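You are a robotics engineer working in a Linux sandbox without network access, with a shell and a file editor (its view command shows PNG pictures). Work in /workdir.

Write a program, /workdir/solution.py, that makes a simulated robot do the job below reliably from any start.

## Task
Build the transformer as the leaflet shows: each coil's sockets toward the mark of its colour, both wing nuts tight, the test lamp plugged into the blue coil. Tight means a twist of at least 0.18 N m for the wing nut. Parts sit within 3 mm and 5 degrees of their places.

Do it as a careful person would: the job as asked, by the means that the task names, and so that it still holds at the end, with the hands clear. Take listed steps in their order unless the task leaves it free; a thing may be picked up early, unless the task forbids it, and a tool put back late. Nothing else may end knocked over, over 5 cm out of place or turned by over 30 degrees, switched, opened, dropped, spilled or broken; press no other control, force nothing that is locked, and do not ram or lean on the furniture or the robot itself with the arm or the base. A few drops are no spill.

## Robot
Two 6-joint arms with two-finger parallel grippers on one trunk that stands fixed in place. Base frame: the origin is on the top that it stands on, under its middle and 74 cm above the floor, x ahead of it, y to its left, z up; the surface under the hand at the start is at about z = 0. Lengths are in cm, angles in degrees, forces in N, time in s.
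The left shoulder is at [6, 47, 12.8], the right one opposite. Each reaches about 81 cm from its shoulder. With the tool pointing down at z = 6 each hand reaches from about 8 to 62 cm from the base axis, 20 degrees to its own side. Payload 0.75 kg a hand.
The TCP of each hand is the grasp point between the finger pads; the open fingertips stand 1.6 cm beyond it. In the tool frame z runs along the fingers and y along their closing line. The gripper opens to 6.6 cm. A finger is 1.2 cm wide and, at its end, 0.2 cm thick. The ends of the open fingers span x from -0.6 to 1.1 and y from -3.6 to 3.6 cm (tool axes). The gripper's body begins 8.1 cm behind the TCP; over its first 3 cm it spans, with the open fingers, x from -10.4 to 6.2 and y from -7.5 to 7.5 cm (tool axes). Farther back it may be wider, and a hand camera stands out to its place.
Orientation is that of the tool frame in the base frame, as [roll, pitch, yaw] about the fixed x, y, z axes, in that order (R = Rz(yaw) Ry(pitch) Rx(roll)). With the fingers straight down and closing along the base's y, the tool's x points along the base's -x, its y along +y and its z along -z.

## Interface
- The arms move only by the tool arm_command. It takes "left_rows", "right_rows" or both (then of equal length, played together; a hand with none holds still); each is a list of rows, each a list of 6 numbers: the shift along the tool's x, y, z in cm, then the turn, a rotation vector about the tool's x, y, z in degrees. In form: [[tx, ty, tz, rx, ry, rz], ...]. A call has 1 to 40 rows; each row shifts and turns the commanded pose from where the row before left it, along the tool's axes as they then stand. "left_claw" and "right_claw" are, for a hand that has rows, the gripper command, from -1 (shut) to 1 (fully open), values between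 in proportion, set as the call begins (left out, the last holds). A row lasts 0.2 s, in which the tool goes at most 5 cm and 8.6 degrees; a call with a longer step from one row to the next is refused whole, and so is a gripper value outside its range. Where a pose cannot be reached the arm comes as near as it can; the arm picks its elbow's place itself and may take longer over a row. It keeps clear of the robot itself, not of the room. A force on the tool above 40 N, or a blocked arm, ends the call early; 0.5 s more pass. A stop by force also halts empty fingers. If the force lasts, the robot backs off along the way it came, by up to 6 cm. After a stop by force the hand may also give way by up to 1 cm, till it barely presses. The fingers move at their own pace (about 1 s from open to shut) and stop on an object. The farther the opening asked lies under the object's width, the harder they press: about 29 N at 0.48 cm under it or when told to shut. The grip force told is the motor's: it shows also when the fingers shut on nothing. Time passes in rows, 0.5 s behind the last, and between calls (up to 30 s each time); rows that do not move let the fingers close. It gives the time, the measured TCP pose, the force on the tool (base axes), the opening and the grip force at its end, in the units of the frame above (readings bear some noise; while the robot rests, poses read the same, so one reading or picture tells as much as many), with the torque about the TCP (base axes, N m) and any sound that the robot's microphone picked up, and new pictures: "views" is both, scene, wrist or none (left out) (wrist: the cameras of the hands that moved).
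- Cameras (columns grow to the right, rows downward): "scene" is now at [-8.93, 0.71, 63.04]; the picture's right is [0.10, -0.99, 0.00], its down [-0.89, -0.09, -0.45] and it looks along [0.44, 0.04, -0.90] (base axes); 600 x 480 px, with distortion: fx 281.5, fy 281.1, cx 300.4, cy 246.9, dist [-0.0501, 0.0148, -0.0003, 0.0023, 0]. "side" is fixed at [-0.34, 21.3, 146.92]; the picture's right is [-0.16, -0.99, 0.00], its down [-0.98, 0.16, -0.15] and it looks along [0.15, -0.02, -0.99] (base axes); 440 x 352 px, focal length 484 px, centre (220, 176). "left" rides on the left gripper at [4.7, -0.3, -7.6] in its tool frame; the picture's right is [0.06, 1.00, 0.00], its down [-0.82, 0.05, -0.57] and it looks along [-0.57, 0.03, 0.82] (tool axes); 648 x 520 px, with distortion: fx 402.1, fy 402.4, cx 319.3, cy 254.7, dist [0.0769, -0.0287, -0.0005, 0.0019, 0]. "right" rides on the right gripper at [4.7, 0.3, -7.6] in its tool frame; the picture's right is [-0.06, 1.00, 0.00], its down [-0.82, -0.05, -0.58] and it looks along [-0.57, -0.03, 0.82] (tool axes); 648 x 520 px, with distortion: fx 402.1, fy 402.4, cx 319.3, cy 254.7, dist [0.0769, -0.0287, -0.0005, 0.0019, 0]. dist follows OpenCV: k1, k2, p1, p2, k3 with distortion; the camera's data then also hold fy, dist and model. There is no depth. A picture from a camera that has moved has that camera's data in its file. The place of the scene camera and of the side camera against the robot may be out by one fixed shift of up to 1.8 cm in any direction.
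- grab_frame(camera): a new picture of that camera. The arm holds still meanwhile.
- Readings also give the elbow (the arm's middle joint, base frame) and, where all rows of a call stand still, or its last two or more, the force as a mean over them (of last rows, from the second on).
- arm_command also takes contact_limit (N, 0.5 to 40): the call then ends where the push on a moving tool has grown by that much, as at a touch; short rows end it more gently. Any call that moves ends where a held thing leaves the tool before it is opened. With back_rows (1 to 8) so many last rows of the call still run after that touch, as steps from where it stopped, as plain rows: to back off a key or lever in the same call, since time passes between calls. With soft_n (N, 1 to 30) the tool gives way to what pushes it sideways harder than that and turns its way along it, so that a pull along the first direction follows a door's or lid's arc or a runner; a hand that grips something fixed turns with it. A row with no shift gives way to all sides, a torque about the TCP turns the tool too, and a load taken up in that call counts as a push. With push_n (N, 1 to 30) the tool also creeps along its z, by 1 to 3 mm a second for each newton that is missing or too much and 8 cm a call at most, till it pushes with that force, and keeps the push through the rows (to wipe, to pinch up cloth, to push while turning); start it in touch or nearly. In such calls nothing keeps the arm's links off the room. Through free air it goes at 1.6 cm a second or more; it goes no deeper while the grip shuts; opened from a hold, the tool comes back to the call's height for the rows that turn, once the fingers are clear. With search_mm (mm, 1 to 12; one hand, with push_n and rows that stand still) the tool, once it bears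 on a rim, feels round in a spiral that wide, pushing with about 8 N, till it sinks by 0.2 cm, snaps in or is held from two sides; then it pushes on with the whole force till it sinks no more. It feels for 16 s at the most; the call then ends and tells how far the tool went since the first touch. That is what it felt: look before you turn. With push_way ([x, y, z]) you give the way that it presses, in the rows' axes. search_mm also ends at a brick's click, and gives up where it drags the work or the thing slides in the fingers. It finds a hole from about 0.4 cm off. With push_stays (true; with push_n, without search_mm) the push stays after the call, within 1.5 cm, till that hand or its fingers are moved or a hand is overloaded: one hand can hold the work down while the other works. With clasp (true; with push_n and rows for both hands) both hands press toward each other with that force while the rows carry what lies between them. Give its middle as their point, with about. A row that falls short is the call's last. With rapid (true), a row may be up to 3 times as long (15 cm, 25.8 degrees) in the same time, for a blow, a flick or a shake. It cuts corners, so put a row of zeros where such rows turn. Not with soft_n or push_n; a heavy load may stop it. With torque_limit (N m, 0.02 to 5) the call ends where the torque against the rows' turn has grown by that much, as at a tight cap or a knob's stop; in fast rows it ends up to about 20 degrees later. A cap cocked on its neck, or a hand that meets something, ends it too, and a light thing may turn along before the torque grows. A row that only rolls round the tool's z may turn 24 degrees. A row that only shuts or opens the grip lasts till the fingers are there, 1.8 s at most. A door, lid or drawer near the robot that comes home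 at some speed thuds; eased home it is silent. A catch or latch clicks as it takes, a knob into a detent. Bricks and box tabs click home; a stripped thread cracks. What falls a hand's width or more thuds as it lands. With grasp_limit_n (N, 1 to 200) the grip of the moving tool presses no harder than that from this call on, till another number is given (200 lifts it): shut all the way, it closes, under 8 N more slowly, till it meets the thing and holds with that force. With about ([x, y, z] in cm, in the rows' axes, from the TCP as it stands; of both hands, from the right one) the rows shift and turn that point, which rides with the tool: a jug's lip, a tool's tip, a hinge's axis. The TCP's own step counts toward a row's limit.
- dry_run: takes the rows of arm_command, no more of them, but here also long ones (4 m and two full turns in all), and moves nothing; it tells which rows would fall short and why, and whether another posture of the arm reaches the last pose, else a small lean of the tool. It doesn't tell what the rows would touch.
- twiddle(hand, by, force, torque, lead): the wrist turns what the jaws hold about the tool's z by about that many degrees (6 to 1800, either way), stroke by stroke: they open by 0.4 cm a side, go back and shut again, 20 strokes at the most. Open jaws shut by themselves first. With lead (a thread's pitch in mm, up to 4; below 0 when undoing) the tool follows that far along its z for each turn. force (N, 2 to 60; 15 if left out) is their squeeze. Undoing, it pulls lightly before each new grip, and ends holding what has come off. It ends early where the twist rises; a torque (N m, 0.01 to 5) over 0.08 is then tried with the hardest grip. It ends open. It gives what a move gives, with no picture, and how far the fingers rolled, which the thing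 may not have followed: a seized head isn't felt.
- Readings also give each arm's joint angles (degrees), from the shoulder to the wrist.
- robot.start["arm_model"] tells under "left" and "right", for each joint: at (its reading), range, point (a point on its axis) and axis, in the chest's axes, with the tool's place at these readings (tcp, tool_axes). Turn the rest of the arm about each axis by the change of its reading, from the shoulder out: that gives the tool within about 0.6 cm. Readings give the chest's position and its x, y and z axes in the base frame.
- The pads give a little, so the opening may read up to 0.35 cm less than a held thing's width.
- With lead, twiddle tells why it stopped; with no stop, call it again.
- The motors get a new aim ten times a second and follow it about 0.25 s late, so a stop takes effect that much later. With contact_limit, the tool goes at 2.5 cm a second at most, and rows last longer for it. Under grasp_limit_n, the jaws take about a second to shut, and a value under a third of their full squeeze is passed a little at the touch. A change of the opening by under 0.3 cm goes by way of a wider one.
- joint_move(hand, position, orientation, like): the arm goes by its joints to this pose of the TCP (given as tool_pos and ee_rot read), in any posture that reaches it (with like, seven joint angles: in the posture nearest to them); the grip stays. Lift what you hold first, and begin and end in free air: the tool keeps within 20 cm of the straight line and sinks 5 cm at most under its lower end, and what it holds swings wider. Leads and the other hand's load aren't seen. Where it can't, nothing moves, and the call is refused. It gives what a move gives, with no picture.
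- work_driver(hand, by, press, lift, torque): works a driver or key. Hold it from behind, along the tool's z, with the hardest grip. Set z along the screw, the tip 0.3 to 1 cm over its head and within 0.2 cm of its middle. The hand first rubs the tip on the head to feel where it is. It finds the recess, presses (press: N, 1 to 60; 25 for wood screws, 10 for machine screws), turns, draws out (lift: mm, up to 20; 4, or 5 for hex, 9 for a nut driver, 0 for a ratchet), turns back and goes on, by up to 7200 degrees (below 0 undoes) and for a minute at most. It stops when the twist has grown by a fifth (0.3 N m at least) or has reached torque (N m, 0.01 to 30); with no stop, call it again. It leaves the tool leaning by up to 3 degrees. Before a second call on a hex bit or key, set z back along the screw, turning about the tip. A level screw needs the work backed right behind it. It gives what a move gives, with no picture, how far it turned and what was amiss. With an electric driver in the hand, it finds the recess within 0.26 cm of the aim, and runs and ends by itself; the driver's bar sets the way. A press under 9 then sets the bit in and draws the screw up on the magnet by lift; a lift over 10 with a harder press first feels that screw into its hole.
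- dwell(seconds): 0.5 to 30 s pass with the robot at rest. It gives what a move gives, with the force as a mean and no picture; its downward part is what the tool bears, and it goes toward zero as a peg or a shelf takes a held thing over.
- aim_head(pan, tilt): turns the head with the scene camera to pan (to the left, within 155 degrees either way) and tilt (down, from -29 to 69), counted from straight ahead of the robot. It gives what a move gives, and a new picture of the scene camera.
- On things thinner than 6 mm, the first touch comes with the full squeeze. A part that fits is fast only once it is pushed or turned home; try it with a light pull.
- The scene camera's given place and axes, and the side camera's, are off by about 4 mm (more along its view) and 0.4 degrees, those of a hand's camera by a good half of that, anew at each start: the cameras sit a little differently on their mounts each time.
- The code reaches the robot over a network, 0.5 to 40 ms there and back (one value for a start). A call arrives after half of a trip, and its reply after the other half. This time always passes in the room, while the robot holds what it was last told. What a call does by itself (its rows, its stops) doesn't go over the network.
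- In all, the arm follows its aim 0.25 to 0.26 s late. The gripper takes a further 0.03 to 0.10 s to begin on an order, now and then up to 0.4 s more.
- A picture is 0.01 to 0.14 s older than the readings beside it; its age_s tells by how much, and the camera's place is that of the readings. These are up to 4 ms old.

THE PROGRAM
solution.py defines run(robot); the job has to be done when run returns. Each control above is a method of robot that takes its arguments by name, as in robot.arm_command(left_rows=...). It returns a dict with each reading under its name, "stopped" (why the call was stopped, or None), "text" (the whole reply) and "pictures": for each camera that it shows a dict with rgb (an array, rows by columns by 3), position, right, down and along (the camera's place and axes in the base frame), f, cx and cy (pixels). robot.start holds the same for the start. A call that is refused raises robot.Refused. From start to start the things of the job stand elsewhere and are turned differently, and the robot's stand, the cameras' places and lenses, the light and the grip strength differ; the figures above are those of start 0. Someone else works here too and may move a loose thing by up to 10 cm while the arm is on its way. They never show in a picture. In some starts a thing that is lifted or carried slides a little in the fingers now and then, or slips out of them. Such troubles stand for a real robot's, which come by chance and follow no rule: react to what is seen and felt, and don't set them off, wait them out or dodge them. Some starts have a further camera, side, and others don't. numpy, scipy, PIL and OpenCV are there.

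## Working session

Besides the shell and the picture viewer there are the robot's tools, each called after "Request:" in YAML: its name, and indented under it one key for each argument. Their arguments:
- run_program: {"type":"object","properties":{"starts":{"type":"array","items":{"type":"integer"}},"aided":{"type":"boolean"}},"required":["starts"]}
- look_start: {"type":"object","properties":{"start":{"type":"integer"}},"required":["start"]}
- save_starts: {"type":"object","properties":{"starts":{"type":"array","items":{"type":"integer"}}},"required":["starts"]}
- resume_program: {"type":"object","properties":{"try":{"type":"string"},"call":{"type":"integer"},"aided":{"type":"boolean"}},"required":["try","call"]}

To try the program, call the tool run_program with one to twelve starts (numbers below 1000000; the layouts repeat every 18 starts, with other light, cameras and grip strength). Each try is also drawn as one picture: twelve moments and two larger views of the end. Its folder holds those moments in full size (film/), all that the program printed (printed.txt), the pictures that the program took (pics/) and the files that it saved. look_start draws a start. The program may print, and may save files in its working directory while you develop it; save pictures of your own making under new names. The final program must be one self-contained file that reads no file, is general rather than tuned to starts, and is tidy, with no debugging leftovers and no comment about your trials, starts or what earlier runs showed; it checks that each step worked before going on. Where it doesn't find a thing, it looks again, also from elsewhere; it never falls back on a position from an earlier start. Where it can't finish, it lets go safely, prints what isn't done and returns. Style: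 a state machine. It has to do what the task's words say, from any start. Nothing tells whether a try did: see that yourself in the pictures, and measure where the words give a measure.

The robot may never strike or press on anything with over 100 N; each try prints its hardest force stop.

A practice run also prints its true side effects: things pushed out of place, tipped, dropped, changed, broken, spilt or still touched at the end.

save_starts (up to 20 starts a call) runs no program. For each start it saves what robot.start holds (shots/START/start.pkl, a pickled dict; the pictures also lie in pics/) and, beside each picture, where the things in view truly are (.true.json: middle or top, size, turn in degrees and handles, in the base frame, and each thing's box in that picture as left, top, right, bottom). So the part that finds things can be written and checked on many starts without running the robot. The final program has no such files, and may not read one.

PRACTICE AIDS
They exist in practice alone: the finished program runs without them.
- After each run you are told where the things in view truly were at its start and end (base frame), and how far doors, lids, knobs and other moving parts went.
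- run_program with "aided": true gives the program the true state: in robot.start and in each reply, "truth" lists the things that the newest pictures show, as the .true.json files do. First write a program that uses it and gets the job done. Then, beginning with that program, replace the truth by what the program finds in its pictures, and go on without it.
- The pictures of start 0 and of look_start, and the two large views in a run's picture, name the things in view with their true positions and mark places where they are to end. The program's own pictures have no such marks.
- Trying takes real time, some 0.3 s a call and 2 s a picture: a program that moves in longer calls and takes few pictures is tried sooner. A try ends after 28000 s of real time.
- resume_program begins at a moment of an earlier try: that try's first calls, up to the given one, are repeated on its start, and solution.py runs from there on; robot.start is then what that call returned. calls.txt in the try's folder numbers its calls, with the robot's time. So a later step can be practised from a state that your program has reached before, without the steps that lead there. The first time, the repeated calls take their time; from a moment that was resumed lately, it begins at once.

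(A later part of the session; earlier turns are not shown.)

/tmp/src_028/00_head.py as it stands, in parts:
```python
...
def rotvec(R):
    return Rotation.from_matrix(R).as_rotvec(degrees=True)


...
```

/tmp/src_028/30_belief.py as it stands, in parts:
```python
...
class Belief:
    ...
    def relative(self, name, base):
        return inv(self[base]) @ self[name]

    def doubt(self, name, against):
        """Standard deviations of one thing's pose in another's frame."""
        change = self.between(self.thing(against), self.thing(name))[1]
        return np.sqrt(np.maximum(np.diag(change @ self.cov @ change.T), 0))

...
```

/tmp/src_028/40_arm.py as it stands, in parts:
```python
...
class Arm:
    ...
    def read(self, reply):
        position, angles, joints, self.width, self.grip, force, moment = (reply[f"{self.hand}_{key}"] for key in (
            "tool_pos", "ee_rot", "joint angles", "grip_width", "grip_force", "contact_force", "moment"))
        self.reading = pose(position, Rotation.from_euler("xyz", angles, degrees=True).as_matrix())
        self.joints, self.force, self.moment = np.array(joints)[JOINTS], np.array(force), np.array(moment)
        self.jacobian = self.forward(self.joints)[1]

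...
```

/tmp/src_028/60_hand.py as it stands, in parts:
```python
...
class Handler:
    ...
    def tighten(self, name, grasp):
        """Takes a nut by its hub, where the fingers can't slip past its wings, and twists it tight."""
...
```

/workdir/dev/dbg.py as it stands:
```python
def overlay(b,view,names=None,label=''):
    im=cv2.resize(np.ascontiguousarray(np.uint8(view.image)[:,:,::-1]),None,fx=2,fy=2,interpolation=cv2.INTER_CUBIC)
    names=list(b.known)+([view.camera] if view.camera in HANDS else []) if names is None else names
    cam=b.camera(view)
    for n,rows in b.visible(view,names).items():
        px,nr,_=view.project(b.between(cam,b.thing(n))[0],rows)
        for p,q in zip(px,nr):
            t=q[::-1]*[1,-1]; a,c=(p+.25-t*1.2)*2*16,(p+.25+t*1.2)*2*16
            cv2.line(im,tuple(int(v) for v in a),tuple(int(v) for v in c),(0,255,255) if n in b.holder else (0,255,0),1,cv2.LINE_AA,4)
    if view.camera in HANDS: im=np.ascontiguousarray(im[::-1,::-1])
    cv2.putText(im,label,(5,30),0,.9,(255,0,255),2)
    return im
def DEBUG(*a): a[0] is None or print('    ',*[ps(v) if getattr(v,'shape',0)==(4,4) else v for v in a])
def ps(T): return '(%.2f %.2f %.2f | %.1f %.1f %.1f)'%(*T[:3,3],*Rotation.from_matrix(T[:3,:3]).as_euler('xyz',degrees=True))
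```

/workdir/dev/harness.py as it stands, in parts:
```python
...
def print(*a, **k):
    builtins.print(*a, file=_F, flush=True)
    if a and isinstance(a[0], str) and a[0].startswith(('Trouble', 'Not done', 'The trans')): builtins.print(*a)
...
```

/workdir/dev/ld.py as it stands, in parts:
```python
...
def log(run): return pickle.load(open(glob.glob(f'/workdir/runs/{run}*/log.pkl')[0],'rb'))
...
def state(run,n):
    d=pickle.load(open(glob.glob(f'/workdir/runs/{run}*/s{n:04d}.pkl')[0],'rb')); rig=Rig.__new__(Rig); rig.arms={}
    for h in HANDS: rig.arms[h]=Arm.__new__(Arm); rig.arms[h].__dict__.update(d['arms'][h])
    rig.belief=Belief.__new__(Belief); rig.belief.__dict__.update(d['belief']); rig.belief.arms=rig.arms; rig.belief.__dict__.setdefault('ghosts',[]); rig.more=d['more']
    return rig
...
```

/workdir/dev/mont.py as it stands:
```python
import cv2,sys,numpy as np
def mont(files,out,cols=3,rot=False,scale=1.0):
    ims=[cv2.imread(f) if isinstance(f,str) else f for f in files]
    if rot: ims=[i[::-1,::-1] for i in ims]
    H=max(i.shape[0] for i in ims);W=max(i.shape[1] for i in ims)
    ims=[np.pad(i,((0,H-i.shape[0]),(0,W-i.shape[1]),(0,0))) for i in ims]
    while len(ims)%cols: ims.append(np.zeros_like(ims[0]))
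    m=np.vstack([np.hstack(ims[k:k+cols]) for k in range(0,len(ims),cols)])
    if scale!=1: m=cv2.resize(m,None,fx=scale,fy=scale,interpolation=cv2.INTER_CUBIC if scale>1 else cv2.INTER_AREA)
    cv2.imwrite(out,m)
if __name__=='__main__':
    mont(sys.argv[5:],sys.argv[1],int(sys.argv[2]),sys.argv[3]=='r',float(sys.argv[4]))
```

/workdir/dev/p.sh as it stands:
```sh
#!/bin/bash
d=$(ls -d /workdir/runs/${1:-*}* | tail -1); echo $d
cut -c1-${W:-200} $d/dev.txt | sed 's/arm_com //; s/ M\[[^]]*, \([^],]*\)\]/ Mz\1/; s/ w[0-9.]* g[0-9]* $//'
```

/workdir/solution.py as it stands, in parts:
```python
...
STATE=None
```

```bash
cd /workdir; cat > /tmp/a.py <<'EOF'
exec(open('/workdir/dev/ld.py').read())
for run in ('029_start18',):
    for f in sorted(glob.glob(f'/workdir/runs/{run}/s0*.pkl')):
        n=int(f[-8:-4]); r=state(run,n); b=r.belief
        if 40<n<400 and 'core' in b.known: print(n,r.more['state'],r.more['job']['name'],ps(b.relative('core','stand')),b.doubt('core','stand'),'stand',ps(b['stand']))
EOF
python /tmp/a.py; W=230 dev/p.sh 029_start18 | grep -E "look" | sed -n '/#193/,/#309/p' | sed -E 's/(clamp bar|first nut|second nut|lamp holder|lamp) [0-9.]+\/[0-9]+ //g' | cut -c1-130 | head -40
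```

```text
41 release core (0.08 -0.03 0.05 | -0.4 0.3 -179.9) [0.02 0.02 0.04 0.22 0.29 0.19] stand (21.73 2.75 2.80 | -0.1 0.0 -0.6)
46 pick red coil (0.03 -0.09 0.00 | 0.0 -0.0 -180.0) [0.02 0.03 0.02 0.15 0.15 0.16] stand (21.74 2.74 2.80 | -0.0 0.0 -0.7)
56 place red coil (0.01 -0.09 -0.00 | 0.0 0.0 179.9) [0.02 0.03 0.02 0.15 0.14 0.14] stand (21.70 2.72 2.80 | -0.1 0.0 -0.7)
82 release red coil (0.02 -0.10 0.01 | 0.1 -0.1 -179.9) [0.02 0.03 0.02 0.12 0.11 0.14] stand (21.73 2.72 2.80 | -0.1 0.0 -0.6)
87 pick blue coil (0.02 -0.09 0.01 | 0.1 -0.1 -179.9) [0.02 0.02 0.02 0.12 0.11 0.11] stand (21.72 2.71 2.80 | -0.1 0.1 -0.7)
98 place blue coil (0.03 -0.09 0.01 | 0.1 -0.1 -179.9) [0.01 0.02 0.01 0.09 0.09 0.09] stand (21.69 2.70 2.80 | -0.1 0.1 -0.6)
123 release blue coil (-0.01 -0.05 0.02 | 0.1 -0.2 -178.9) [0.03 0.04 0.01 0.09 0.09 0.37] stand (21.63 2.68 2.80 | -0.1 0.1 -0.9)
128 pick yoke (-0.01 -0.03 0.02 | 0.1 -0.2 -178.9) [0.02 0.03 0.01 0.09 0.09 0.34] stand (21.64 2.66 2.80 | -0.1 0.1 -0.8)
131 recover yoke (-0.01 -0.03 0.02 | 0.1 -0.2 -178.9) [0.02 0.03 0.01 0.09 0.09 0.34] stand (21.64 2.66 2.80 | -0.1 0.1 -0.8)
133 survey yoke (-0.01 -0.03 0.02 | 0.1 -0.2 -178.9) [0.02 0.03 0.01 0.09 0.09 0.34] stand (21.64 2.66 2.80 | -0.1 0.1 -0.8)
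138 pick yoke (0.02 -0.05 0.02 | 0.1 -0.2 -179.4) [0.02 0.02 0.01 0.08 0.08 0.18] stand (21.62 2.66 2.79 | -0.1 0.1 -0.8)
150 place yoke (0.02 -0.04 0.02 | 0.1 -0.2 -179.4) [0.02 0.02 0.01 0.08 0.08 0.18] stand (21.71 2.70 2.80 | -0.1 0.0 -0.7)
151 recover yoke (0.02 -0.04 0.02 | 0.1 -0.2 -179.4) [0.02 0.02 0.01 0.08 0.08 0.18] stand (21.71 2.70 2.80 | -0.1 0.0 -0.7)
153 survey yoke (0.02 -0.04 0.02 | 0.1 -0.2 -179.4) [0.02 0.02 0.01 0.08 0.08 0.18] stand (21.71 2.70 2.80 | -0.1 0.0 -0.7)
158 pick yoke (0.04 -0.05 0.01 | 0.1 -0.3 -179.5) [0.01 0.02 0.01 0.08 0.08 0.14] stand (21.68 2.71 2.80 | -0.2 -0.0 -0.7)
169 put_down yoke (0.04 -0.05 0.01 | 0.1 -0.3 -179.5) [0.01 0.02 0.01 0.08 0.08 0.14] stand (21.77 2.75 2.79 | -0.1 -0.0 -0.6)
175 release yoke (0.04 -0.05 0.01 | 0.1 -0.2 -179.5) [0.01 0.02 0.01 0.08 0.08 0.14] stand (21.79 2.75 2.79 | -0.1 -0.0 -1.2)
180 pick yoke (0.04 -0.05 0.01 | 0.1 -0.2 -179.5) [0.01 0.02 0.01 0.08 0.08 0.14] stand (21.75 2.84 2.79 | -0.1 -0.1 -0.9)
191 place yoke (0.04 -0.05 0.01 | 0.1 -0.2 -179.5) [0.01 0.02 0.01 0.08 0.08 0.14] stand (21.78 2.91 2.79 | -0.1 -0.1 -1.0)
309 recover yoke (0.03 -0.03 0.01 | 0.1 -0.3 177.5) [0.08 0.08 0.01 0.07 0.07 1.18] stand (21.74 2.87 2.79 | -0.1 -0.1 -0.8)
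310 put_down yoke (0.03 -0.03 0.01 | 0.1 -0.3 177.5) [0.08 0.08 0.01 0.07 0.07 1.18] stand (21.74 2.87 2.79 | -0.1 -0.1 -0.8)
315 release yoke (0.02 -0.03 0.01 | 0.1 -0.3 177.5) [0.03 0.08 0.01 0.07 0.07 0.6 ] stand (21.76 2.89 2.79 | -0.1 -0.1 -0.8)
320 pick yoke (0.04 0.04 0.01 | 0.1 -0.3 178.9) [0.02 0.02 0.01 0.07 0.07 0.3 ] stand (21.76 2.89 2.79 | -0.1 -0.1 -0.8)
330 place yoke (0.03 0.04 0.01 | 0.1 -0.3 179.1) [0.01 0.02 0.01 0.07 0.07 0.24] stand (21.75 2.90 2.79 | -0.1 -0.1 -0.8)
345 release yoke (0.03 0.04 0.01 | 0.1 -0.3 179.1) [0.06 0.07 0.01 0.07 0.07 2.01] stand (21.75 2.91 2.79 | -0.1 -0.1 -0.8)
349 pick clamp bar (0.03 0.04 0.01 | 0.1 -0.3 179.1) [0.06 0.07 0.01 0.07 0.07 2.01] stand (21.75 2.91 2.79 | -0.1 -0.1 -0.7)
359 place clamp bar (0.08 0.03 0.01 | 0.1 -0.3 178.5) [0.04 0.06 0.01 0.07 0.07 0.72] stand (21.73 2.88 2.79 | -0.1 -0.1 -0.9)
376 release clamp bar (0.08 0.04 0.01 | 0.1 -0.3 178.5) [0.05 0.07 0.01 0.07 0.07 1.07] stand (21.73 2.89 2.79 | -0.1 -0.1 -1.0)
381 pick first nut (0.08 0.04 0.01 | 0.1 -0.3 178.5) [0.05 0.07 0.01 0.07 0.07 1.07] stand (21.73 2.89 2.79 | -0.1 -0.1 -1.0)
391 put_down first nut (0.08 0.03 0.01 | 0.1 -0.3 178.5) [0.05 0.07 0.01 0.07 0.07 1.07] stand (21.75 2.92 2.79 | -0.1 -0.2 -1.0)
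397 release first nut (0.08 0.03 0.01 | 0.1 -0.3 178.5) [0.05 0.07 0.01 0.07 0.07 1.07] stand (21.76 2.93 2.79 | -0.1 -0.2 -0.9)
  #193 look right red coil 0.81/76 | yoke (0.64 0.00 1.76 | 140.1 -0.9 -90.7)
  #195 look right stand 0.64/30 red coil 0.74/74 blue coil 0.87/17 | yoke (0.65 0.00 1.75 | 140.0 -0.9 -90.6)
  #205 look right stand 0.79/34 red coil 0.79/74 blue coil 0.89/17 | yoke (0.65 0.01 1.74 | 139.8 -0.9 -90.4)
  #206 look scene stand 0.67/175 red coil 0.66/137 blue coil 0.67/119 core 0.55/9 | yoke (0.65 0.01 1.74 | 139.8 -0.9 -90.4)
  #207 look left stand 0.73/195 red coil 0.81/132 blue coil 0.68/97 core 0.64/9 | yoke (0.65 0.01 1.73 | 139.8 -0.9 -90.4)
  #211 look right stand 0.66/28 red coil 0.76/75 blue coil 0.67/15 | yoke (0.65 0.01 1.74 | 139.7 -0.9 -90.3)
  #221 look right stand 0.73/26 red coil 0.75/74 blue coil 0.96/16 | yoke (0.66 0.02 1.73 | 139.2 -0.8 -90.2)
  #222 look scene stand 0.66/174 red coil 0.65/140 blue coil 0.63/120 core 0.59/12 | yoke (0.66 0.02 1.73 | 139.2 -0.8 -90.2)
  #223 look left stand 0.73/193 red coil 0.79/129 blue coil 0.70/94 core 0.58/9 | yoke (0.66 0.02 1.73 | 139.2 -0.8 -90.2)
  #225 look right stand 0.84/24 red coil 0.76/76 blue coil 0.95/14 | yoke (0.66 0.02 1.73 | 139.2 -0.8 -90.2)
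  #231 look right stand 0.92/20 red coil 0.76/76 blue coil 0.98/9 | yoke (0.66 0.04 1.73 | 138.3 -0.9 -90.1)
  #232 look scene stand 0.66/174 red coil 0.64/141 blue coil 0.66/120 core 0.58/12 | yoke (0.66 0.04 1.73 | 138.3 -0.8 -90.1)
  #233 look left stand 0.74/191 red coil 0.79/129 blue coil 0.68/93 core 0.54/8 | yoke (0.67 0.04 1.72 | 138.3 -0.8 -90.0)
  #237 look right stand 0.79/22 red coil 0.76/76 blue coil 0.60/8 | yoke (0.67 0.05 1.72 | 138.2 -0.9 -90.1)
  #247 look right stand 0.76/26 red coil 0.75/74 blue coil 0.96/8 | yoke (0.66 0.06 1.74 | 138.6 -1.1 -90.1)
  #248 look scene stand 0.68/173 red coil 0.68/141 blue coil 0.65/117 core 0.52/12 | yoke (0.66 0.06 1.74 | 138.6 -1.1 -90.1)
  #249 look left stand 0.72/191 red coil 0.79/129 blue coil 0.67/97 core 0.55/11 | yoke (0.66 0.06 1.73 | 138.6 -1.0 -90.0)
  #254 look right stand 0.82/24 red coil 0.76/76 blue coil 0.87/8 | yoke (0.65 0.05 1.74 | 138.6 -1.0 -90.0)
  #264 look right stand 0.86/25 red coil 0.77/74 blue coil 0.97/8 | yoke (0.65 0.06 1.74 | 138.7 -1.0 -90.1)
  #265 look scene stand 0.67/173 red coil 0.67/140 blue coil 0.66/118 core 0.55/8 | yoke (0.65 0.06 1.74 | 138.7 -1.0 -90.1)
  #266 look left stand 0.73/191 red coil 0.81/128 blue coil 0.67/96 core 0.65/7 | yoke (0.65 0.05 1.74 | 138.7 -1.0 -90.0)
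  #270 look right stand 0.85/20 red coil 0.74/77 blue coil 0.85/15 | yoke (0.66 0.05 1.73 | 138.7 -0.9 -90.1)
  #280 look right stand 0.85/24 red coil 0.76/75 blue coil 0.96/13 | yoke (0.65 0.06 1.73 | 138.9 -1.0 -90.1)
  #281 look scene stand 0.69/173 red coil 0.66/140 blue coil 0.66/120 core 0.52/13 | yoke (0.65 0.06 1.73 | 138.9 -1.0 -90.1)
  #282 look left stand 0.73/191 red coil 0.81/129 blue coil 0.68/93 core 0.59/9 | yoke (0.65 0.05 1.73 | 138.9 -0.9 -90.0)
  #285 look right stand 0.86/24 red coil 0.73/77 blue coil 0.94/15 | yoke (0.66 0.05 1.73 | 138.8 -0.9 -90.1)
  #294 look right stand 0.91/20 red coil 0.74/77 | yoke (0.66 0.07 1.73 | 137.9 -1.0 -90.1)
  #295 look scene stand 0.67/172 red coil 0.67/139 blue coil 0.60/117 core 0.63/11 | yoke (0.66 0.07 1.73 | 137.9 -1.0 -90.1)
  #296 look left stand 0.72/191 red coil 0.81/128 blue coil 0.71/93 core 0.61/7 | yoke (0.66 0.06 1.72 | 137.9 -0.9 -90.0)
  #300 look right stand 0.76/26 red coil 0.74/75 blue coil 0.85/10 | yoke (0.66 0.05 1.73 | 137.8 -0.8 -89.9)
  #307 look right stand 0.86/25 red coil 0.76/74 blue coil 0.97/11 | yoke (0.66 0.06 1.73 | 137.5 -0.8 -90.0)
  #308 look scene stand 0.65/174 red coil 0.66/143 blue coil 0.63/120 core 0.61/13 | yoke (0.66 0.06 1.73 | 137.5 -0.8 -90.0)
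  #309 look left stand 0.72/191 red coil 0.80/129 blue coil 0.70/96 core 0.57/11 | yoke (0.66 0.05 1.73 | 137.5 -0.7 -90.0)
```

```bash
cd /workdir; python dev/mont.py /tmp/m.png 3 n 0.45 runs/029_start18/o0195r.jpg runs/029_start18/o0207l.jpg runs/029_start18/o0206s.jpg runs/029_start18/o0300r.jpg runs/029_start18/o0309l.jpg runs/029_start18/o0336r.jpg
```

```text
(no output)
```

View /tmp/m.png

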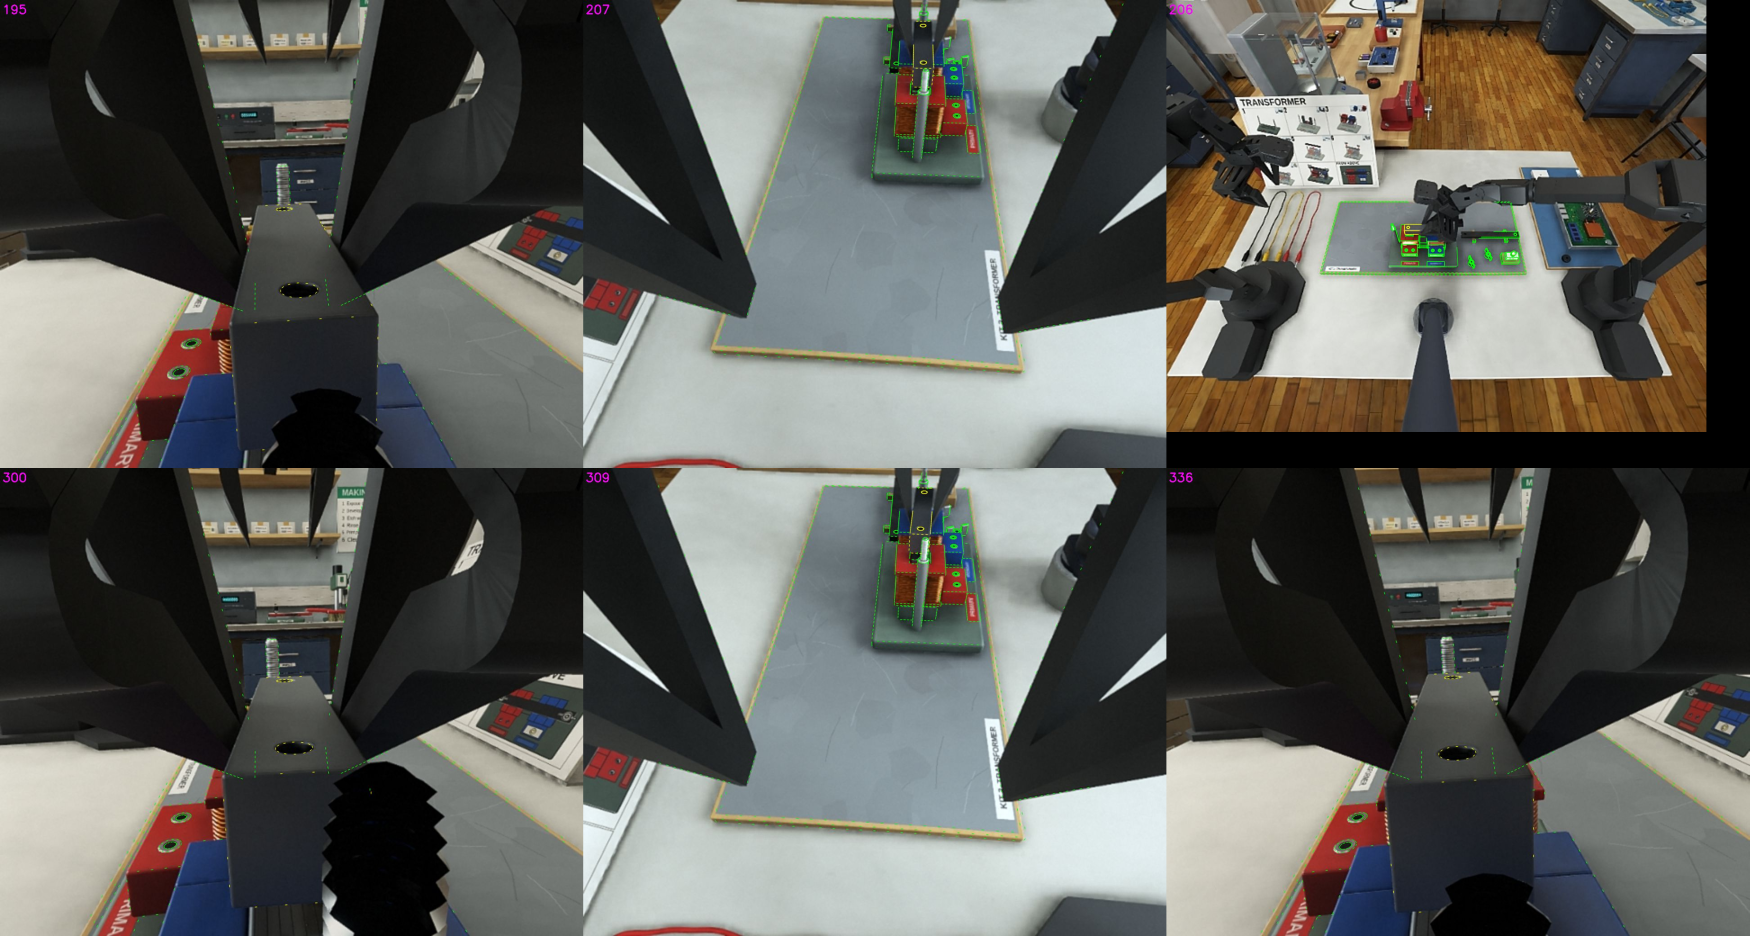

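```bash
cd /workdir; for s in 12 18 14; do echo "--- $s"; W=150 dev/p.sh 029_start$s | awk '/STATE.*tighten/{p=1} /STATE.*confirm/{if(p)print; p=0} p' | grep -v -E "look|core stand|cand|widened" | cut -c1-120; done | head -150
```

```text
--- 12
== STATE 372 tighten first nut
  #373 532s r p[26.65, -9.89, 14.1] F[-1.1, -1.5, -2.6] Mz-0.02
  #374 533s r p[26.54, -9.85, 14.51] F[1.5, 4.1, -2.3] Mz-0.04
  #375 534s r p[26.61, -9.82, 14.39] F[-1.0, -2.0, 0.8] Mz0.0
  #376 536s r p[26.66, -9.81, 14.34] F[0.7, -1.0, 1.6] Mz0.01
     nut (0.01 -7.80 9.38 | -0.1 -0.2 -147.7) (-0.11 -0.03 2.16 | 179.2 0.6 88.7)
  #378 538s r p[26.57, -10.01, 14.05] F[1.4, 3.7, 2.6] Mz-0.02
  #379 539s r p[26.7, -9.94, 13.91] F[2.7, 4.4, 2.6] Mz-0.01
  #380 541s r p[26.7, -9.95, 13.91] F[0.9, 1.2, -0.5] Mz0.12
  #381 542s r p[26.69, -10.02, 13.92] F[-1.8, -1.3, -0.9] Mz-0.01
  #382 543s r p[26.7, -10.08, 13.91] F[1.0, 1.2, 3.9] Mz0.07
  #383 545s r p[26.68, -10.08, 13.9] F[1.6, 2.2, 4.8] Mz0.06
  #384 546s r p[26.67, -10.04, 13.9] F[0.8, 2.0, 4.5] Mz0.12
  #385 547s r p[26.66, -10.04, 13.9] F[2.7, 2.3, 3.4] Mz0.11
  #386 549s r p[26.64, -10.05, 13.9] F[-1.0, -1.8, -0.5] Mz0.08
  #387 550s r p[26.63, -10.04, 13.9] F[0.2, -0.7, 2.6] Mz0.09
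  #388 551s r p[26.62, -10.04, 13.89] F[2.7, 4.0, 6.5] Mz0.14
  #389 553s r p[26.61, -10.03, 13.89] F[-1.2, -2.5, 1.3] Mz0.12
  #390 554s r p[26.6, -10.02, 13.89] F[2.5, 3.9, 5.6] Mz0.15
  #391 555s r p[26.59, -10.02, 13.89] F[2.5, 2.1, 4.0] Mz0.17
  #392 557s r p[26.58, -10.01, 13.9] F[0.1, -1.9, 0.0] Mz0.14
  #393 558s r p[26.57, -10.0, 13.9] F[-0.3, -0.2, 0.5] Mz0.13
  #394 560s r p[26.57, -10.0, 13.9] F[0.2, -1.7, -0.4] Mz0.16
  #395 561s r p[26.56, -9.99, 13.9] F[-1.6, -0.5, 0.4] Mz0.17
  #396 562s r p[26.57, -9.98, 13.9] F[-0.1, -2.4, 1.1] Mz0.44
  #397 563s r p[26.57, -9.98, 13.9] F[-2.1, -3.2, 3.0] Mz0.04
  #398 564s r p[26.55, -9.89, 13.92] F[1.2, 0.4, 0.8] Mz-0.01
  #399 566s r p[26.54, -9.94, 19.56] F[0.3, 0.3, -3.1] Mz0.02
  #400 568s r p[26.56, -9.89, 19.69] F[2.5, 4.4, 0.0] Mz0.02
     nut (-0.02 -7.77 9.36 | -0.4 -1.1 159.0) (0.20 -0.02 7.53 | -179.9 0.1 62.6)
   TRUE wing nut [20.9, -16.1, 2.0] -160.0 0 [1.0, 3.0]
   TRUE wing nut [26.6, -9.9, 13.2] 68.0 0 [12.2, 14.2]
== STATE 401 confirm first nut
== STATE 530 tighten second nut
  #531 796s l p[26.65, 6.16, 14.29] F[-2.2, 2.6, -1.9] Mz0.02
  #532 797s l p[26.66, 6.19, 14.27] F[-1.8, 2.5, -1.8] Mz0.0
     nut (0.02 7.76 9.38 | 0.0 -0.6 -63.4) (-0.08 -0.01 2.15 | 177.8 -0.2 -87.2)
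  #534 800s l p[26.66, 6.09, 14.29] F[-0.6, 0.5, -0.7] Mz0.04
  #535 801s l p[26.69, 6.11, 14.29] F[1.0, -2.0, 0.0] Mz0.08
  #536 802s l p[26.71, 6.12, 14.28] F[0.6, -0.4, -0.8] Mz0.07
  #537 804s l p[26.74, 6.12, 14.29] F[0.7, -0.5, -0.3] Mz0.03
  #538 805s l p[26.74, 6.11, 14.29] F[0.7, -4.2, 2.0] Mz-0.03
  #539 806s l p[26.7, 6.11, 14.29] F[0.1, -0.9, -0.4] Mz0.15
  #540 808s l p[26.66, 6.1, 14.3] F[-0.2, 0.1, -0.9] Mz0.27
  #541 809s l p[26.66, 6.1, 14.3] F[-1.0, 1.5, -0.5] Mz0.34
  #542 810s l p[26.66, 6.1, 14.3] F[-0.6, -0.6, -0.3] Mz0.31
  #543 812s l p[26.66, 6.1, 14.3] F[-2.3, 1.2, -0.2] Mz0.47
  #544 813s l p[26.64, 6.11, 14.3] F[-1.8, 3.7, -5.9] Mz0.07
  #545 815s l p[26.62, 6.14, 14.31] F[-1.8, 3.8, -1.8] Mz0.05
  #546 817s l p[26.56, 6.13, 20.0] F[-4.2, 7.9, -3.9] Mz0.0
  #547 818s l p[26.53, 6.17, 20.02] F[-3.3, 5.1, -2.5] Mz0.02
     nut (0.00 7.79 9.38 | -0.4 -0.4 -73.7) (0.01 -0.15 7.90 | 178.6 -1.3 -115.5)
   TRUE wing nut [26.6, 5.7, 13.2] -164.0 0 [12.2, 14.2]
   TRUE wing nut [26.6, -9.9, 13.2] 69.0 0 [12.2, 14.2]
== STATE 548 confirm second nut
--- 18
== STATE 505 tighten first nut
  #506 722s l p[22.01, 11.14, 14.35] F[4.1, -5.3, 4.1] Mz-0.21
  #507 724s l p[21.77, 11.1, 14.24] F[2.1, -5.6, 1.8] Mz-0.01
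  #508 724s l p[21.48, 11.19, 14.96] F[3.6, -6.1, 1.0] Mz-0.04
  #509 725s l p[21.58, 11.04, 14.64] F[0.3, -0.7, 2.9] Mz0.01
  #510 726s l p[21.64, 11.02, 14.6] F[0.3, -0.6, 2.6] Mz0.01
  #511 727s l p[21.73, 11.09, 14.5] F[0.2, -0.4, 2.6] Mz-0.03
  #512 729s l p[21.68, 11.14, 14.38] F[-0.6, 3.7, -0.8] Mz-0.01
     nut (0.01 7.77 9.35 | -0.2 -0.0 -63.8) (-0.01 -0.32 2.09 | -178.6 0.7 -86.2)
  #514 730s l p[21.91, 11.23, 14.27] F[-1.0, 0.5, 0.7] Mz-0.02
  #515 732s l p[21.88, 11.24, 14.25] F[-0.9, 2.2, 3.5] Mz-0.02
  #516 734s l p[21.87, 11.24, 14.25] F[-2.2, 3.5, 2.1] Mz0.12
  #517 735s l p[21.84, 11.23, 14.23] F[-2.4, 3.6, 1.6] Mz0.01
  #518 736s l p[21.79, 11.23, 14.22] F[-1.5, 2.6, 4.4] Mz0.05
  #519 738s l p[21.8, 11.24, 14.22] F[-0.6, -0.5, 5.2] Mz0.11
  #520 739s l p[21.83, 11.24, 14.22] F[-0.8, 2.6, 1.4] Mz0.2
  #521 740s l p[21.85, 11.24, 14.22] F[-2.6, 4.3, 1.0] Mz0.24
  #522 742s l p[21.86, 11.25, 14.22] F[-1.7, 3.0, 1.8] Mz0.38
  #523 743s l p[21.87, 11.25, 14.22] F[-1.8, 3.1, 4.4] Mz0.41
  #524 744s l p[21.88, 11.25, 14.22] F[-1.1, 1.8, 2.2] Mz0.51
  #525 745s l p[21.88, 11.26, 14.22] F[-0.6, 1.6, -2.6] Mz0.14
  #526 746s l p[21.79, 11.21, 14.22] F[0.7, -0.4, 0.3] Mz0.02
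  #527 748s l p[21.69, 11.24, 19.89] F[0.7, -1.8, -3.5] Mz-0.01
  #528 750s l p[21.69, 11.23, 19.97] F[1.5, -2.3, -2.1] Mz0.02
     nut (0.03 7.79 9.34 | -0.2 -0.3 -76.2) (0.08 -0.31 7.68 | -179.7 0.2 -118.0)
   TRUE wing nut [21.6, 10.8, 13.2] -166.0 0 [12.2, 14.2]
   TRUE wing nut [18.3, -16.2, 2.0] -160.0 0 [1.0, 3.0]
== STATE 529 confirm first nut
== STATE 625 tighten second nut
  #626 908s r p[21.5, -4.09, 13.76] F[-2.6, -5.7, -0.1] Mz-0.18
  #627 910s r p[21.74, -4.18, 13.78] F[-1.7, -3.4, -1.4] Mz0.0
  #628 910s r p[22.12, -4.23, 14.28] F[-2.5, -5.5, -2.0] Mz0.03
  #629 911s r p[21.98, -4.19, 14.23] F[0.7, 0.5, 3.1] Mz-0.02
  #630 912s r p[22.05, -4.4, 13.95] F[0.6, 1.5, 2.3] Mz0.01
  #631 913s r p[21.73, -4.2, 13.91] F[-0.8, -2.7, -1.2] Mz-0.04
  #632 914s r p[21.81, -4.17, 14.03] F[-1.9, -5.0, -2.5] Mz0.03
  #633 916s r p[21.84, -4.16, 14.23] F[-1.6, -5.0, -1.6] Mz-0.02
     nut (-0.02 -7.80 9.42 | 0.1 -0.4 -104.5) (0.00 0.27 2.29 | 179.8 1.1 88.7)
  #635 918s r p[21.69, -4.22, 13.87] F[0.8, 3.0, 2.6] Mz-0.05
  #636 920s r p[21.72, -4.1, 13.82] F[1.1, 1.4, 0.4] Mz0.0
  #637 922s r p[21.7, -4.1, 13.82] F[1.0, 2.9, 1.7] Mz0.16
  #638 923s r p[21.64, -4.1, 13.83] F[0.0, -2.8, -2.3] Mz0.09
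  #639 924s r p[21.69, -4.15, 13.83] F[-0.9, -1.4, -0.2] Mz0.02
  #640 926s r p[21.75, -4.2, 13.82] F[1.1, 0.6, 1.4] Mz0.04
  #641 927s r p[21.74, -4.2, 13.82] F[-0.2, -1.2, -0.2] Mz0.13
  #642 928s r p[21.71, -4.18, 13.82] F[-0.1, -3.1, -0.8] Mz0.23
  #643 930s r p[21.7, -4.18, 13.82] F[-0.5, -4.3, -0.1] Mz0.29
  #644 931s r p[21.65, -4.19, 13.83] F[0.1, -1.5, -0.2] Mz0.43
  #645 932s r p[21.64, -4.19, 13.82] F[0.3, -2.0, 1.5] Mz0.48
  #646 933s r p[21.64, -4.19, 13.83] F[-2.4, -5.0, -3.1] Mz0.13
  #647 934s r p[21.67, -4.19, 13.83] F[-2.4, -3.6, -1.3] Mz0.01
  #648 936s r p[21.7, -4.05, 19.07] F[-0.1, 2.1, -2.9] Mz0.04
  #649 938s r p[21.7, -4.09, 19.27] F[0.6, 0.6, -4.0] Mz0.02
     nut (-0.00 -7.82 9.41 | -0.2 -0.6 -119.2) (0.02 0.15 7.38 | 179.8 -0.6 63.8)
   TRUE wing nut [21.6, 10.8, 13.2] -166.0 0 [12.2, 14.2]
   TRUE wing nut [21.6, -4.8, 13.2] 150.0 0 [12.2, 14.2]
== STATE 650 confirm second nut
--- 14
== STATE 305 tighten first nut
  #306 475s l p[27.1, 6.1, 14.02] F[-1.7, 4.9, -1.0] Mz-0.01
  #307 476s l p[27.13, 5.98, 13.99] F[-0.3, 1.3, -0.5] Mz-0.06
     nut (0.00 7.78 9.36 | -0.1 -0.3 -61.9) (0.16 -0.00 1.98 | 179.3 0.3 -88.1)
  #309 479s l p[27.07, 6.1, 13.96] F[0.6, 0.3, 2.8] Mz0.01
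  #310 480s l p[27.07, 6.09, 13.96] F[-2.0, 3.8, -0.2] Mz0.11
  #311 481s l p[27.07, 6.09, 13.96] F[-2.1, 3.5, 1.1] Mz0.05
  #312 482s l p[27.07, 6.1, 13.96] F[-0.6, 0.0, 1.6] Mz0.0
  #313 484s l p[27.04, 6.1, 13.96] F[-1.5, 1.4, 0.1] Mz0.06
  #314 485s l p[27.04, 6.09, 13.96] F[-1.5, 1.8, 0.6] Mz0.15
  #315 486s l p[27.04, 6.09, 13.96] F[-2.6, 3.5, 0.2] Mz0.2
  #316 488s l p[27.05, 6.09, 13.96] F[-1.4, 2.3, 0.5] Mz0.28
  #317 489s l p[27.06, 6.09, 13.96] F[-2.1, 2.9, -0.2] Mz0.37
  #318 490s l p[27.05, 6.09, 13.96] F[-0.1, -1.2, 0.7] Mz0.43
  #319 491s l p[27.05, 6.1, 13.96] F[1.7, -2.6, 2.5] Mz0.06
  #320 493s l p[27.07, 6.03, 13.96] F[1.6, -4.4, 1.6] Mz0.01
  #321 495s l p[27.11, 5.83, 19.52] F[-0.1, 1.8, -2.9] Mz-0.02
  #322 496s l p[27.12, 5.83, 19.57] F[1.3, -3.3, -1.9] Mz-0.02
     nut (0.01 7.80 9.36 | -0.3 -0.6 -72.5) (0.36 -0.08 7.58 | 179.5 -0.5 -116.7)
   TRUE wing nut [26.6, 5.8, 13.2] -163.0 0 [12.2, 14.2]
   TRUE wing nut [23.3, -21.2, 2.0] -160.0 0 [1.0, 3.0]
== STATE 323 confirm first nut
== STATE 433 tighten second nut
  #434 667s r p[25.86, -9.18, 14.31] F[4.3, 5.2, 8.3] Mz-0.1
  #435 668s r p[25.69, -9.18, 14.2] F[2.5, 3.1, 3.1] Mz0.01
  #436 669s r p[25.53, -9.23, 14.76] F[3.4, 8.0, 0.2] Mz0.02
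  #437 670s r p[25.61, -9.15, 14.5] F[-1.0, -1.7, 1.5] Mz-0.02
  #438 672s r p[25.62, -9.14, 14.4] F[-1.3, -1.8, 0.5] Mz-0.04
     nut (0.01 -7.79 9.37 | -0.2 0.2 -159.8) (0.19 -0.13 2.04 | 179.6 0.9 102.2)
  #440 673s r p[25.83, -9.19, 14.23] F[0.9, 1.5, 1.0] Mz0.01
  #441 675s r p[25.85, -9.19, 14.17] F[1.3, 3.6, 4.1] Mz-0.02
  #442 676s r p[25.86, -9.2, 14.17] F[2.8, 4.2, 5.8] Mz0.03
  #443 678s r p[25.86, -9.24, 14.16] F[-0.8, -1.3, -0.5] Mz-0.01
  #444 679s r p[25.86, -9.21, 14.16] F[2.0, 4.6, 4.6] Mz0.16
  #445 680s r p[25.86, -9.24, 14.16] F[0.2, -0.5, -1.2] Mz0.19
```

```bash
cd /workdir; cat > /tmp/a.py <<'EOF'
exec(open('/workdir/dev/ld.py').read())
import re
for run in sys.argv[1:]:
    txt=open(f'/workdir/runs/{run}/dev.txt').read(); L={e[0]:e for e in log(run)}
    for m in re.finditer(r'== STATE (\d+) tighten.*?== STATE (\d+)',txt,re.S):
        a,b=int(m[1]),int(m[2]); h=state(run,a).more['grasp'][0]; out=[]
        for n in range(a+1,b):
            e=L[n]
            if e[1]!='arm_command': continue
            r=e[3]; R=Rotation.from_euler('xyz',r[h+'_ee_rot'],degrees=True).as_matrix(); C=e[4][h]
            if r[h+'_grip_force']>10: out.append('%.1f/%.1f/%.2f'%(r[h+'_joint angles'][6],rotvec(R.T@C[:3,:3])[2],-np.array(r[h+'_moment'])@R[:,2]))
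        print(run,h,' '.join(out))
EOF
python /tmp/a.py 029_start{12,13,14,15,16,17,18,37}
```

```text
029_start12 right -58.4/0.9/-0.01 -54.8/2.3/0.13 -49.1/1.5/-0.00 -44.1/1.4/0.07 -39.1/1.5/0.06 -34.5/1.9/0.12 -29.7/2.2/0.11 -24.5/2.1/0.08 -19.3/1.9/0.09 -14.4/2.0/0.14 -9.4/2.1/0.12 -4.6/2.2/0.15 0.2/2.4/0.17 5.0/2.6/0.15 10.5/2.2/0.13 15.4/2.3/0.16 20.4/2.3/0.18 23.0/4.6/0.45 22.3/1.5/0.04
029_start12 left 91.3/1.4/0.04 87.4/2.5/0.08 82.0/2.1/0.06 76.7/1.8/0.02 71.5/1.6/-0.03 67.5/2.6/0.14 62.9/3.0/0.27 58.6/3.6/0.34 53.6/3.7/0.32 49.3/4.4/0.47 50.8/1.5/0.06
029_start13 right -62.6/1.5/0.04 -57.8/1.7/-0.03 -52.5/1.4/-0.02 -47.1/1.0/-0.10 -42.5/1.4/-0.04 -38.2/2.1/0.07 -34.0/2.9/0.21 -29.3/3.2/0.27 -24.9/3.8/0.36 -20.2/4.1/0.41 -15.8/4.7/0.48 -17.8/2.1/0.15
029_start13 left 0.9/0.3/-0.15 91.7/1.4/-0.00 87.4/2.1/0.11 82.2/1.8/0.02 77.1/1.7/0.04 72.0/1.6/-0.04 67.7/2.3/0.15 63.2/2.8/0.23 58.5/3.1/0.29 54.2/3.8/0.33 49.7/4.2/0.40 45.0/4.6/0.48 46.5/1.9/0.11
029_start14 left 93.0/1.1/0.00 89.0/2.1/0.12 83.8/1.9/0.06 78.7/1.7/-0.01 73.4/1.5/0.07 69.1/2.2/0.15 64.7/2.8/0.21 60.1/3.2/0.28 55.6/3.7/0.38 51.1/4.2/0.42 52.6/1.6/0.05
029_start14 right 29.1/0.2/-0.11 -51.5/1.3/-0.03 -46.8/1.6/0.02 -42.0/1.8/-0.00 -37.7/2.5/0.15 -33.2/2.9/0.20 -28.7/3.5/0.30 -23.5/3.5/0.26 -19.5/4.3/0.42 -14.5/4.5/0.47 -15.3/1.5/0.10
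029_start15 right -60.5/1.5/0.02 -56.2/2.3/0.13 -51.0/2.1/0.08 -45.6/1.8/0.04 -40.5/1.7/-0.01 -36.3/2.5/0.17 -32.2/3.4/0.24 -27.3/3.5/0.36 -22.9/4.0/0.38 -18.2/4.4/0.40 -13.9/5.0/0.50 -15.2/1.4/0.04
029_start15 left -2.6/0.7/-0.14 88.8/2.0/0.02 84.6/2.9/0.13 79.8/3.1/0.06 73.4/1.6/-0.04 69.3/2.5/0.01 64.5/2.7/0.17 60.3/3.7/0.28 56.0/4.3/0.36 51.2/4.6/0.38 47.0/5.4/0.53 48.7/1.9/0.01
029_start16 left 6.8/-0.0/-0.12 97.7/1.2/0.02 93.6/2.2/0.08 88.3/2.0/0.06 82.9/1.7/0.03 78.2/1.9/0.05 73.9/2.6/0.14 69.5/3.2/0.23 64.4/3.0/0.22 59.9/3.5/0.26 55.0/3.7/0.34 50.5/4.2/0.39 45.8/4.4/0.47 47.1/1.0/-0.03
029_start16 right 26.8/0.1/-0.13 -66.1/1.1/-0.02 -61.7/1.8/0.08 -56.4/1.6/0.07 -51.3/1.3/0.02 -46.1/1.2/-0.04 -41.7/1.9/0.08 -37.5/2.6/0.16 -32.7/2.8/0.24 -27.6/2.7/0.16 -23.1/3.2/0.26 -18.4/3.5/0.33 -13.7/3.8/0.40 -9.2/4.3/0.44 -10.0/1.7/0.11
029_start17 right -59.8/1.7/0.01 -56.0/2.9/0.14 -50.6/2.5/0.06 -45.0/1.9/0.01 -40.1/2.0/-0.01 -36.2/3.1/0.14 -31.8/3.7/0.28 -27.3/4.2/0.35 -22.6/4.5/0.40 -18.0/4.8/0.49 -19.7/1.7/0.02
029_start17 left 91.9/1.9/-0.02 87.4/2.4/0.06 82.0/1.8/-0.06 77.4/2.2/0.03 73.0/2.8/0.10 68.6/3.5/0.23 64.0/3.9/0.29 59.4/4.3/0.42 54.8/4.7/0.43 56.2/2.0/0.01
029_start18 left 0.3/0.5/-0.21 87.9/1.5/-0.02 84.1/2.7/0.12 78.3/1.7/0.01 73.9/2.3/0.05 69.2/2.5/0.11 64.8/3.2/0.20 60.2/3.7/0.24 55.7/4.2/0.38 51.2/4.7/0.41 46.8/5.3/0.51 47.6/2.3/0.14
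029_start18 right -3.0/1.1/-0.20 -95.3/1.3/-0.01 -91.8/3.0/0.15 -86.1/2.3/0.07 -80.8/1.9/0.01 -76.0/2.0/0.04 -71.6/2.6/0.12 -66.8/3.1/0.22 -62.2/3.5/0.27 -57.8/4.1/0.41 -53.5/4.8/0.48 -54.1/2.1/0.12
029_start37 right -61.4/1.4/-0.01 -57.0/2.1/0.06 -51.9/2.0/0.09 -46.5/1.6/0.02 -41.5/1.5/-0.00 -36.9/2.0/0.05 -32.8/2.8/0.21 -27.8/2.9/0.24 -23.3/3.4/0.34 -19.0/4.1/0.35 -14.2/4.4/0.45 -15.0/1.6/0.12
029_start37 left 89.4/1.4/-0.01 85.0/2.0/0.08 80.0/2.0/0.06 74.7/1.8/-0.03 69.4/1.5/-0.11 65.3/2.4/0.12 61.0/3.1/0.23 56.6/3.7/0.28 51.6/3.7/0.31 47.6/4.7/0.42 49.5/1.6/0.02
```

```bash
cd /workdir; W=200 dev/p.sh 029_start12 | awk '/STATE.*screw first/{p=1} /STATE.*tighten/{p=0} p' | grep -v -E "look|core stand|cand|widened" | cut -c1-150 | tail -42; python dev/mont.py /tmp/m.png 2 n 0.6 runs/029_start12/o0377r.jpg runs/029_start12/o0401r.jpg; ls runs/029_start12/film
```

```text
  #333 464s r p[26.63, -9.86, 14.48] F[-0.6, -1.5, -1.4] Mz-0.02
     nut (0.01 -7.81 9.72 | -0.1 0.5 77.6) (0.03 -0.01 1.97 | 179.6 -0.5 179.6)
  #335 466s r p[26.64, -9.85, 14.48] F[-0.8, -1.7, 1.0] Mz0.01
  #336 470s r p[26.63, -9.87, 14.46] F[0.1, -0.2, -0.5] Mz0.01
  #337 471s r p[26.63, -9.87, 14.46] F[-0.8, -2.1, 0.1] Mz0.04
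  #338 472s r p[26.64, -9.87, 14.47] F[-1.1, -2.2, -2.2] Mz0.02
  #339 474s r p[26.67, -9.92, 14.48] F[-0.6, -0.9, -0.8] Mz-0.01
     nut (0.00 -7.79 9.65 | 0.1 0.5 78.3) (-0.05 -0.06 2.05 | 179.7 -0.8 179.4)
  #341 476s r p[26.63, -9.91, 14.48] F[-1.8, -2.0, 0.7] Mz0.02
  #342 480s r p[26.68, -9.81, 14.45] F[-0.4, -1.5, 1.1] Mz0.08
  #343 481s r p[26.68, -9.81, 14.45] F[-1.9, -3.5, 0.2] Mz0.01
  #344 483s r p[26.67, -9.84, 14.49] F[-3.2, -3.3, -3.7] Mz-0.01
  #345 485s r p[26.65, -9.82, 14.5] F[0.6, 1.2, 1.0] Mz0.02
     nut (0.00 -7.81 9.61 | 0.4 0.5 78.7) (0.07 0.02 2.11 | 179.6 -0.6 179.5)
  #347 487s r p[26.68, -9.83, 14.5] F[-2.3, -3.4, 0.2] Mz0.0
  #348 491s r p[26.65, -9.9, 14.47] F[0.2, 1.5, 6.5] Mz0.03
  #349 492s r p[26.65, -9.9, 14.48] F[-2.4, -4.9, -0.5] Mz0.02
  #350 493s r p[26.65, -9.86, 14.59] F[-3.0, -3.8, -1.1] Mz-0.01
  #351 495s r p[26.66, -9.83, 14.59] F[0.7, 1.1, 0.3] Mz-0.03
     nut (-0.01 -7.80 9.56 | 0.1 0.5 78.7) (0.03 -0.02 2.25 | 179.1 -0.6 -179.9)
  #353 497s r p[26.67, -9.81, 14.59] F[-0.2, 1.5, 1.8] Mz-0.01
  #354 498s r p[26.64, -9.89, 14.27] F[2.9, 2.7, 2.3] Mz-0.01
  #355 500s r p[26.65, -9.88, 14.27] F[2.0, 3.5, 4.8] Mz-0.02
  #356 504s r p[26.65, -9.87, 14.24] F[1.0, 0.7, 0.0] Mz0.03
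  #357 505s r p[26.65, -9.88, 14.23] F[1.5, 3.3, 1.5] Mz-0.02
  #358 507s r p[26.61, -9.9, 14.22] F[0.4, 1.8, 0.4] Mz0.02
     nut (-0.00 -7.80 9.49 | 0.2 0.5 78.9) (-0.02 0.02 1.93 | 179.2 -0.5 179.5)
  #360 510s r p[26.64, -9.92, 14.22] F[2.0, 4.2, 2.6] Mz-0.01
  #361 514s r p[26.64, -9.82, 14.18] F[3.2, 3.6, 1.3] Mz0.07
  #362 515s r p[26.64, -9.87, 14.18] F[0.2, 1.2, 0.1] Mz-0.04
  #363 517s r p[26.55, -9.91, 14.13] F[0.5, 2.1, 0.3] Mz0.0
     nut (0.00 -7.81 9.44 | 0.3 0.6 79.3) (-0.03 0.08 1.91 | 179.3 -0.3 178.9)
  #365 519s r p[26.63, -9.92, 14.12] F[0.8, 3.0, 1.3] Mz0.01
  #366 523s r p[26.65, -9.81, 14.13] F[0.4, 2.3, 0.8] Mz0.02
  #367 524s r p[26.65, -9.81, 14.13] F[2.6, 1.5, 1.0] Mz0.01
  #368 525s r p[26.66, -9.82, 14.13] F[-0.1, 0.6, 0.4] Mz-0.01
  #369 528s r p[26.61, -9.89, 14.1] F[-2.4, -2.8, -1.0] Mz-0.03
     nut (0.01 -7.80 9.38 | 0.2 0.4 79.3) (-0.00 0.03 1.93 | 179.0 -0.4 178.9)
  #371 530s r p[26.65, -9.9, 14.1] F[-0.3, -1.9, -0.6] Mz-0.01
  #372 531s r p[26.64, -9.89, 14.09] F[-0.2, -1.0, -0.3] Mz-0.2 w3.26 g33 ['stopped in row 6 (right hand): the torque grew by the amount asked; the co
   TRUE wing nut [20.9, -16.1, 2.0] -160.0 0 [1.0, 3.0]
   TRUE wing nut [26.6, -9.9, 13.2] 120.0 0 [12.2, 14.2]
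00_0s.png
01_61s.png
02_97s.png
03_138s.png
04_188s.png
05_244s.png
06_320s.png
07_439s.png
08_593s.png
09_693s.png
10_810s.png
11_868s.png
```

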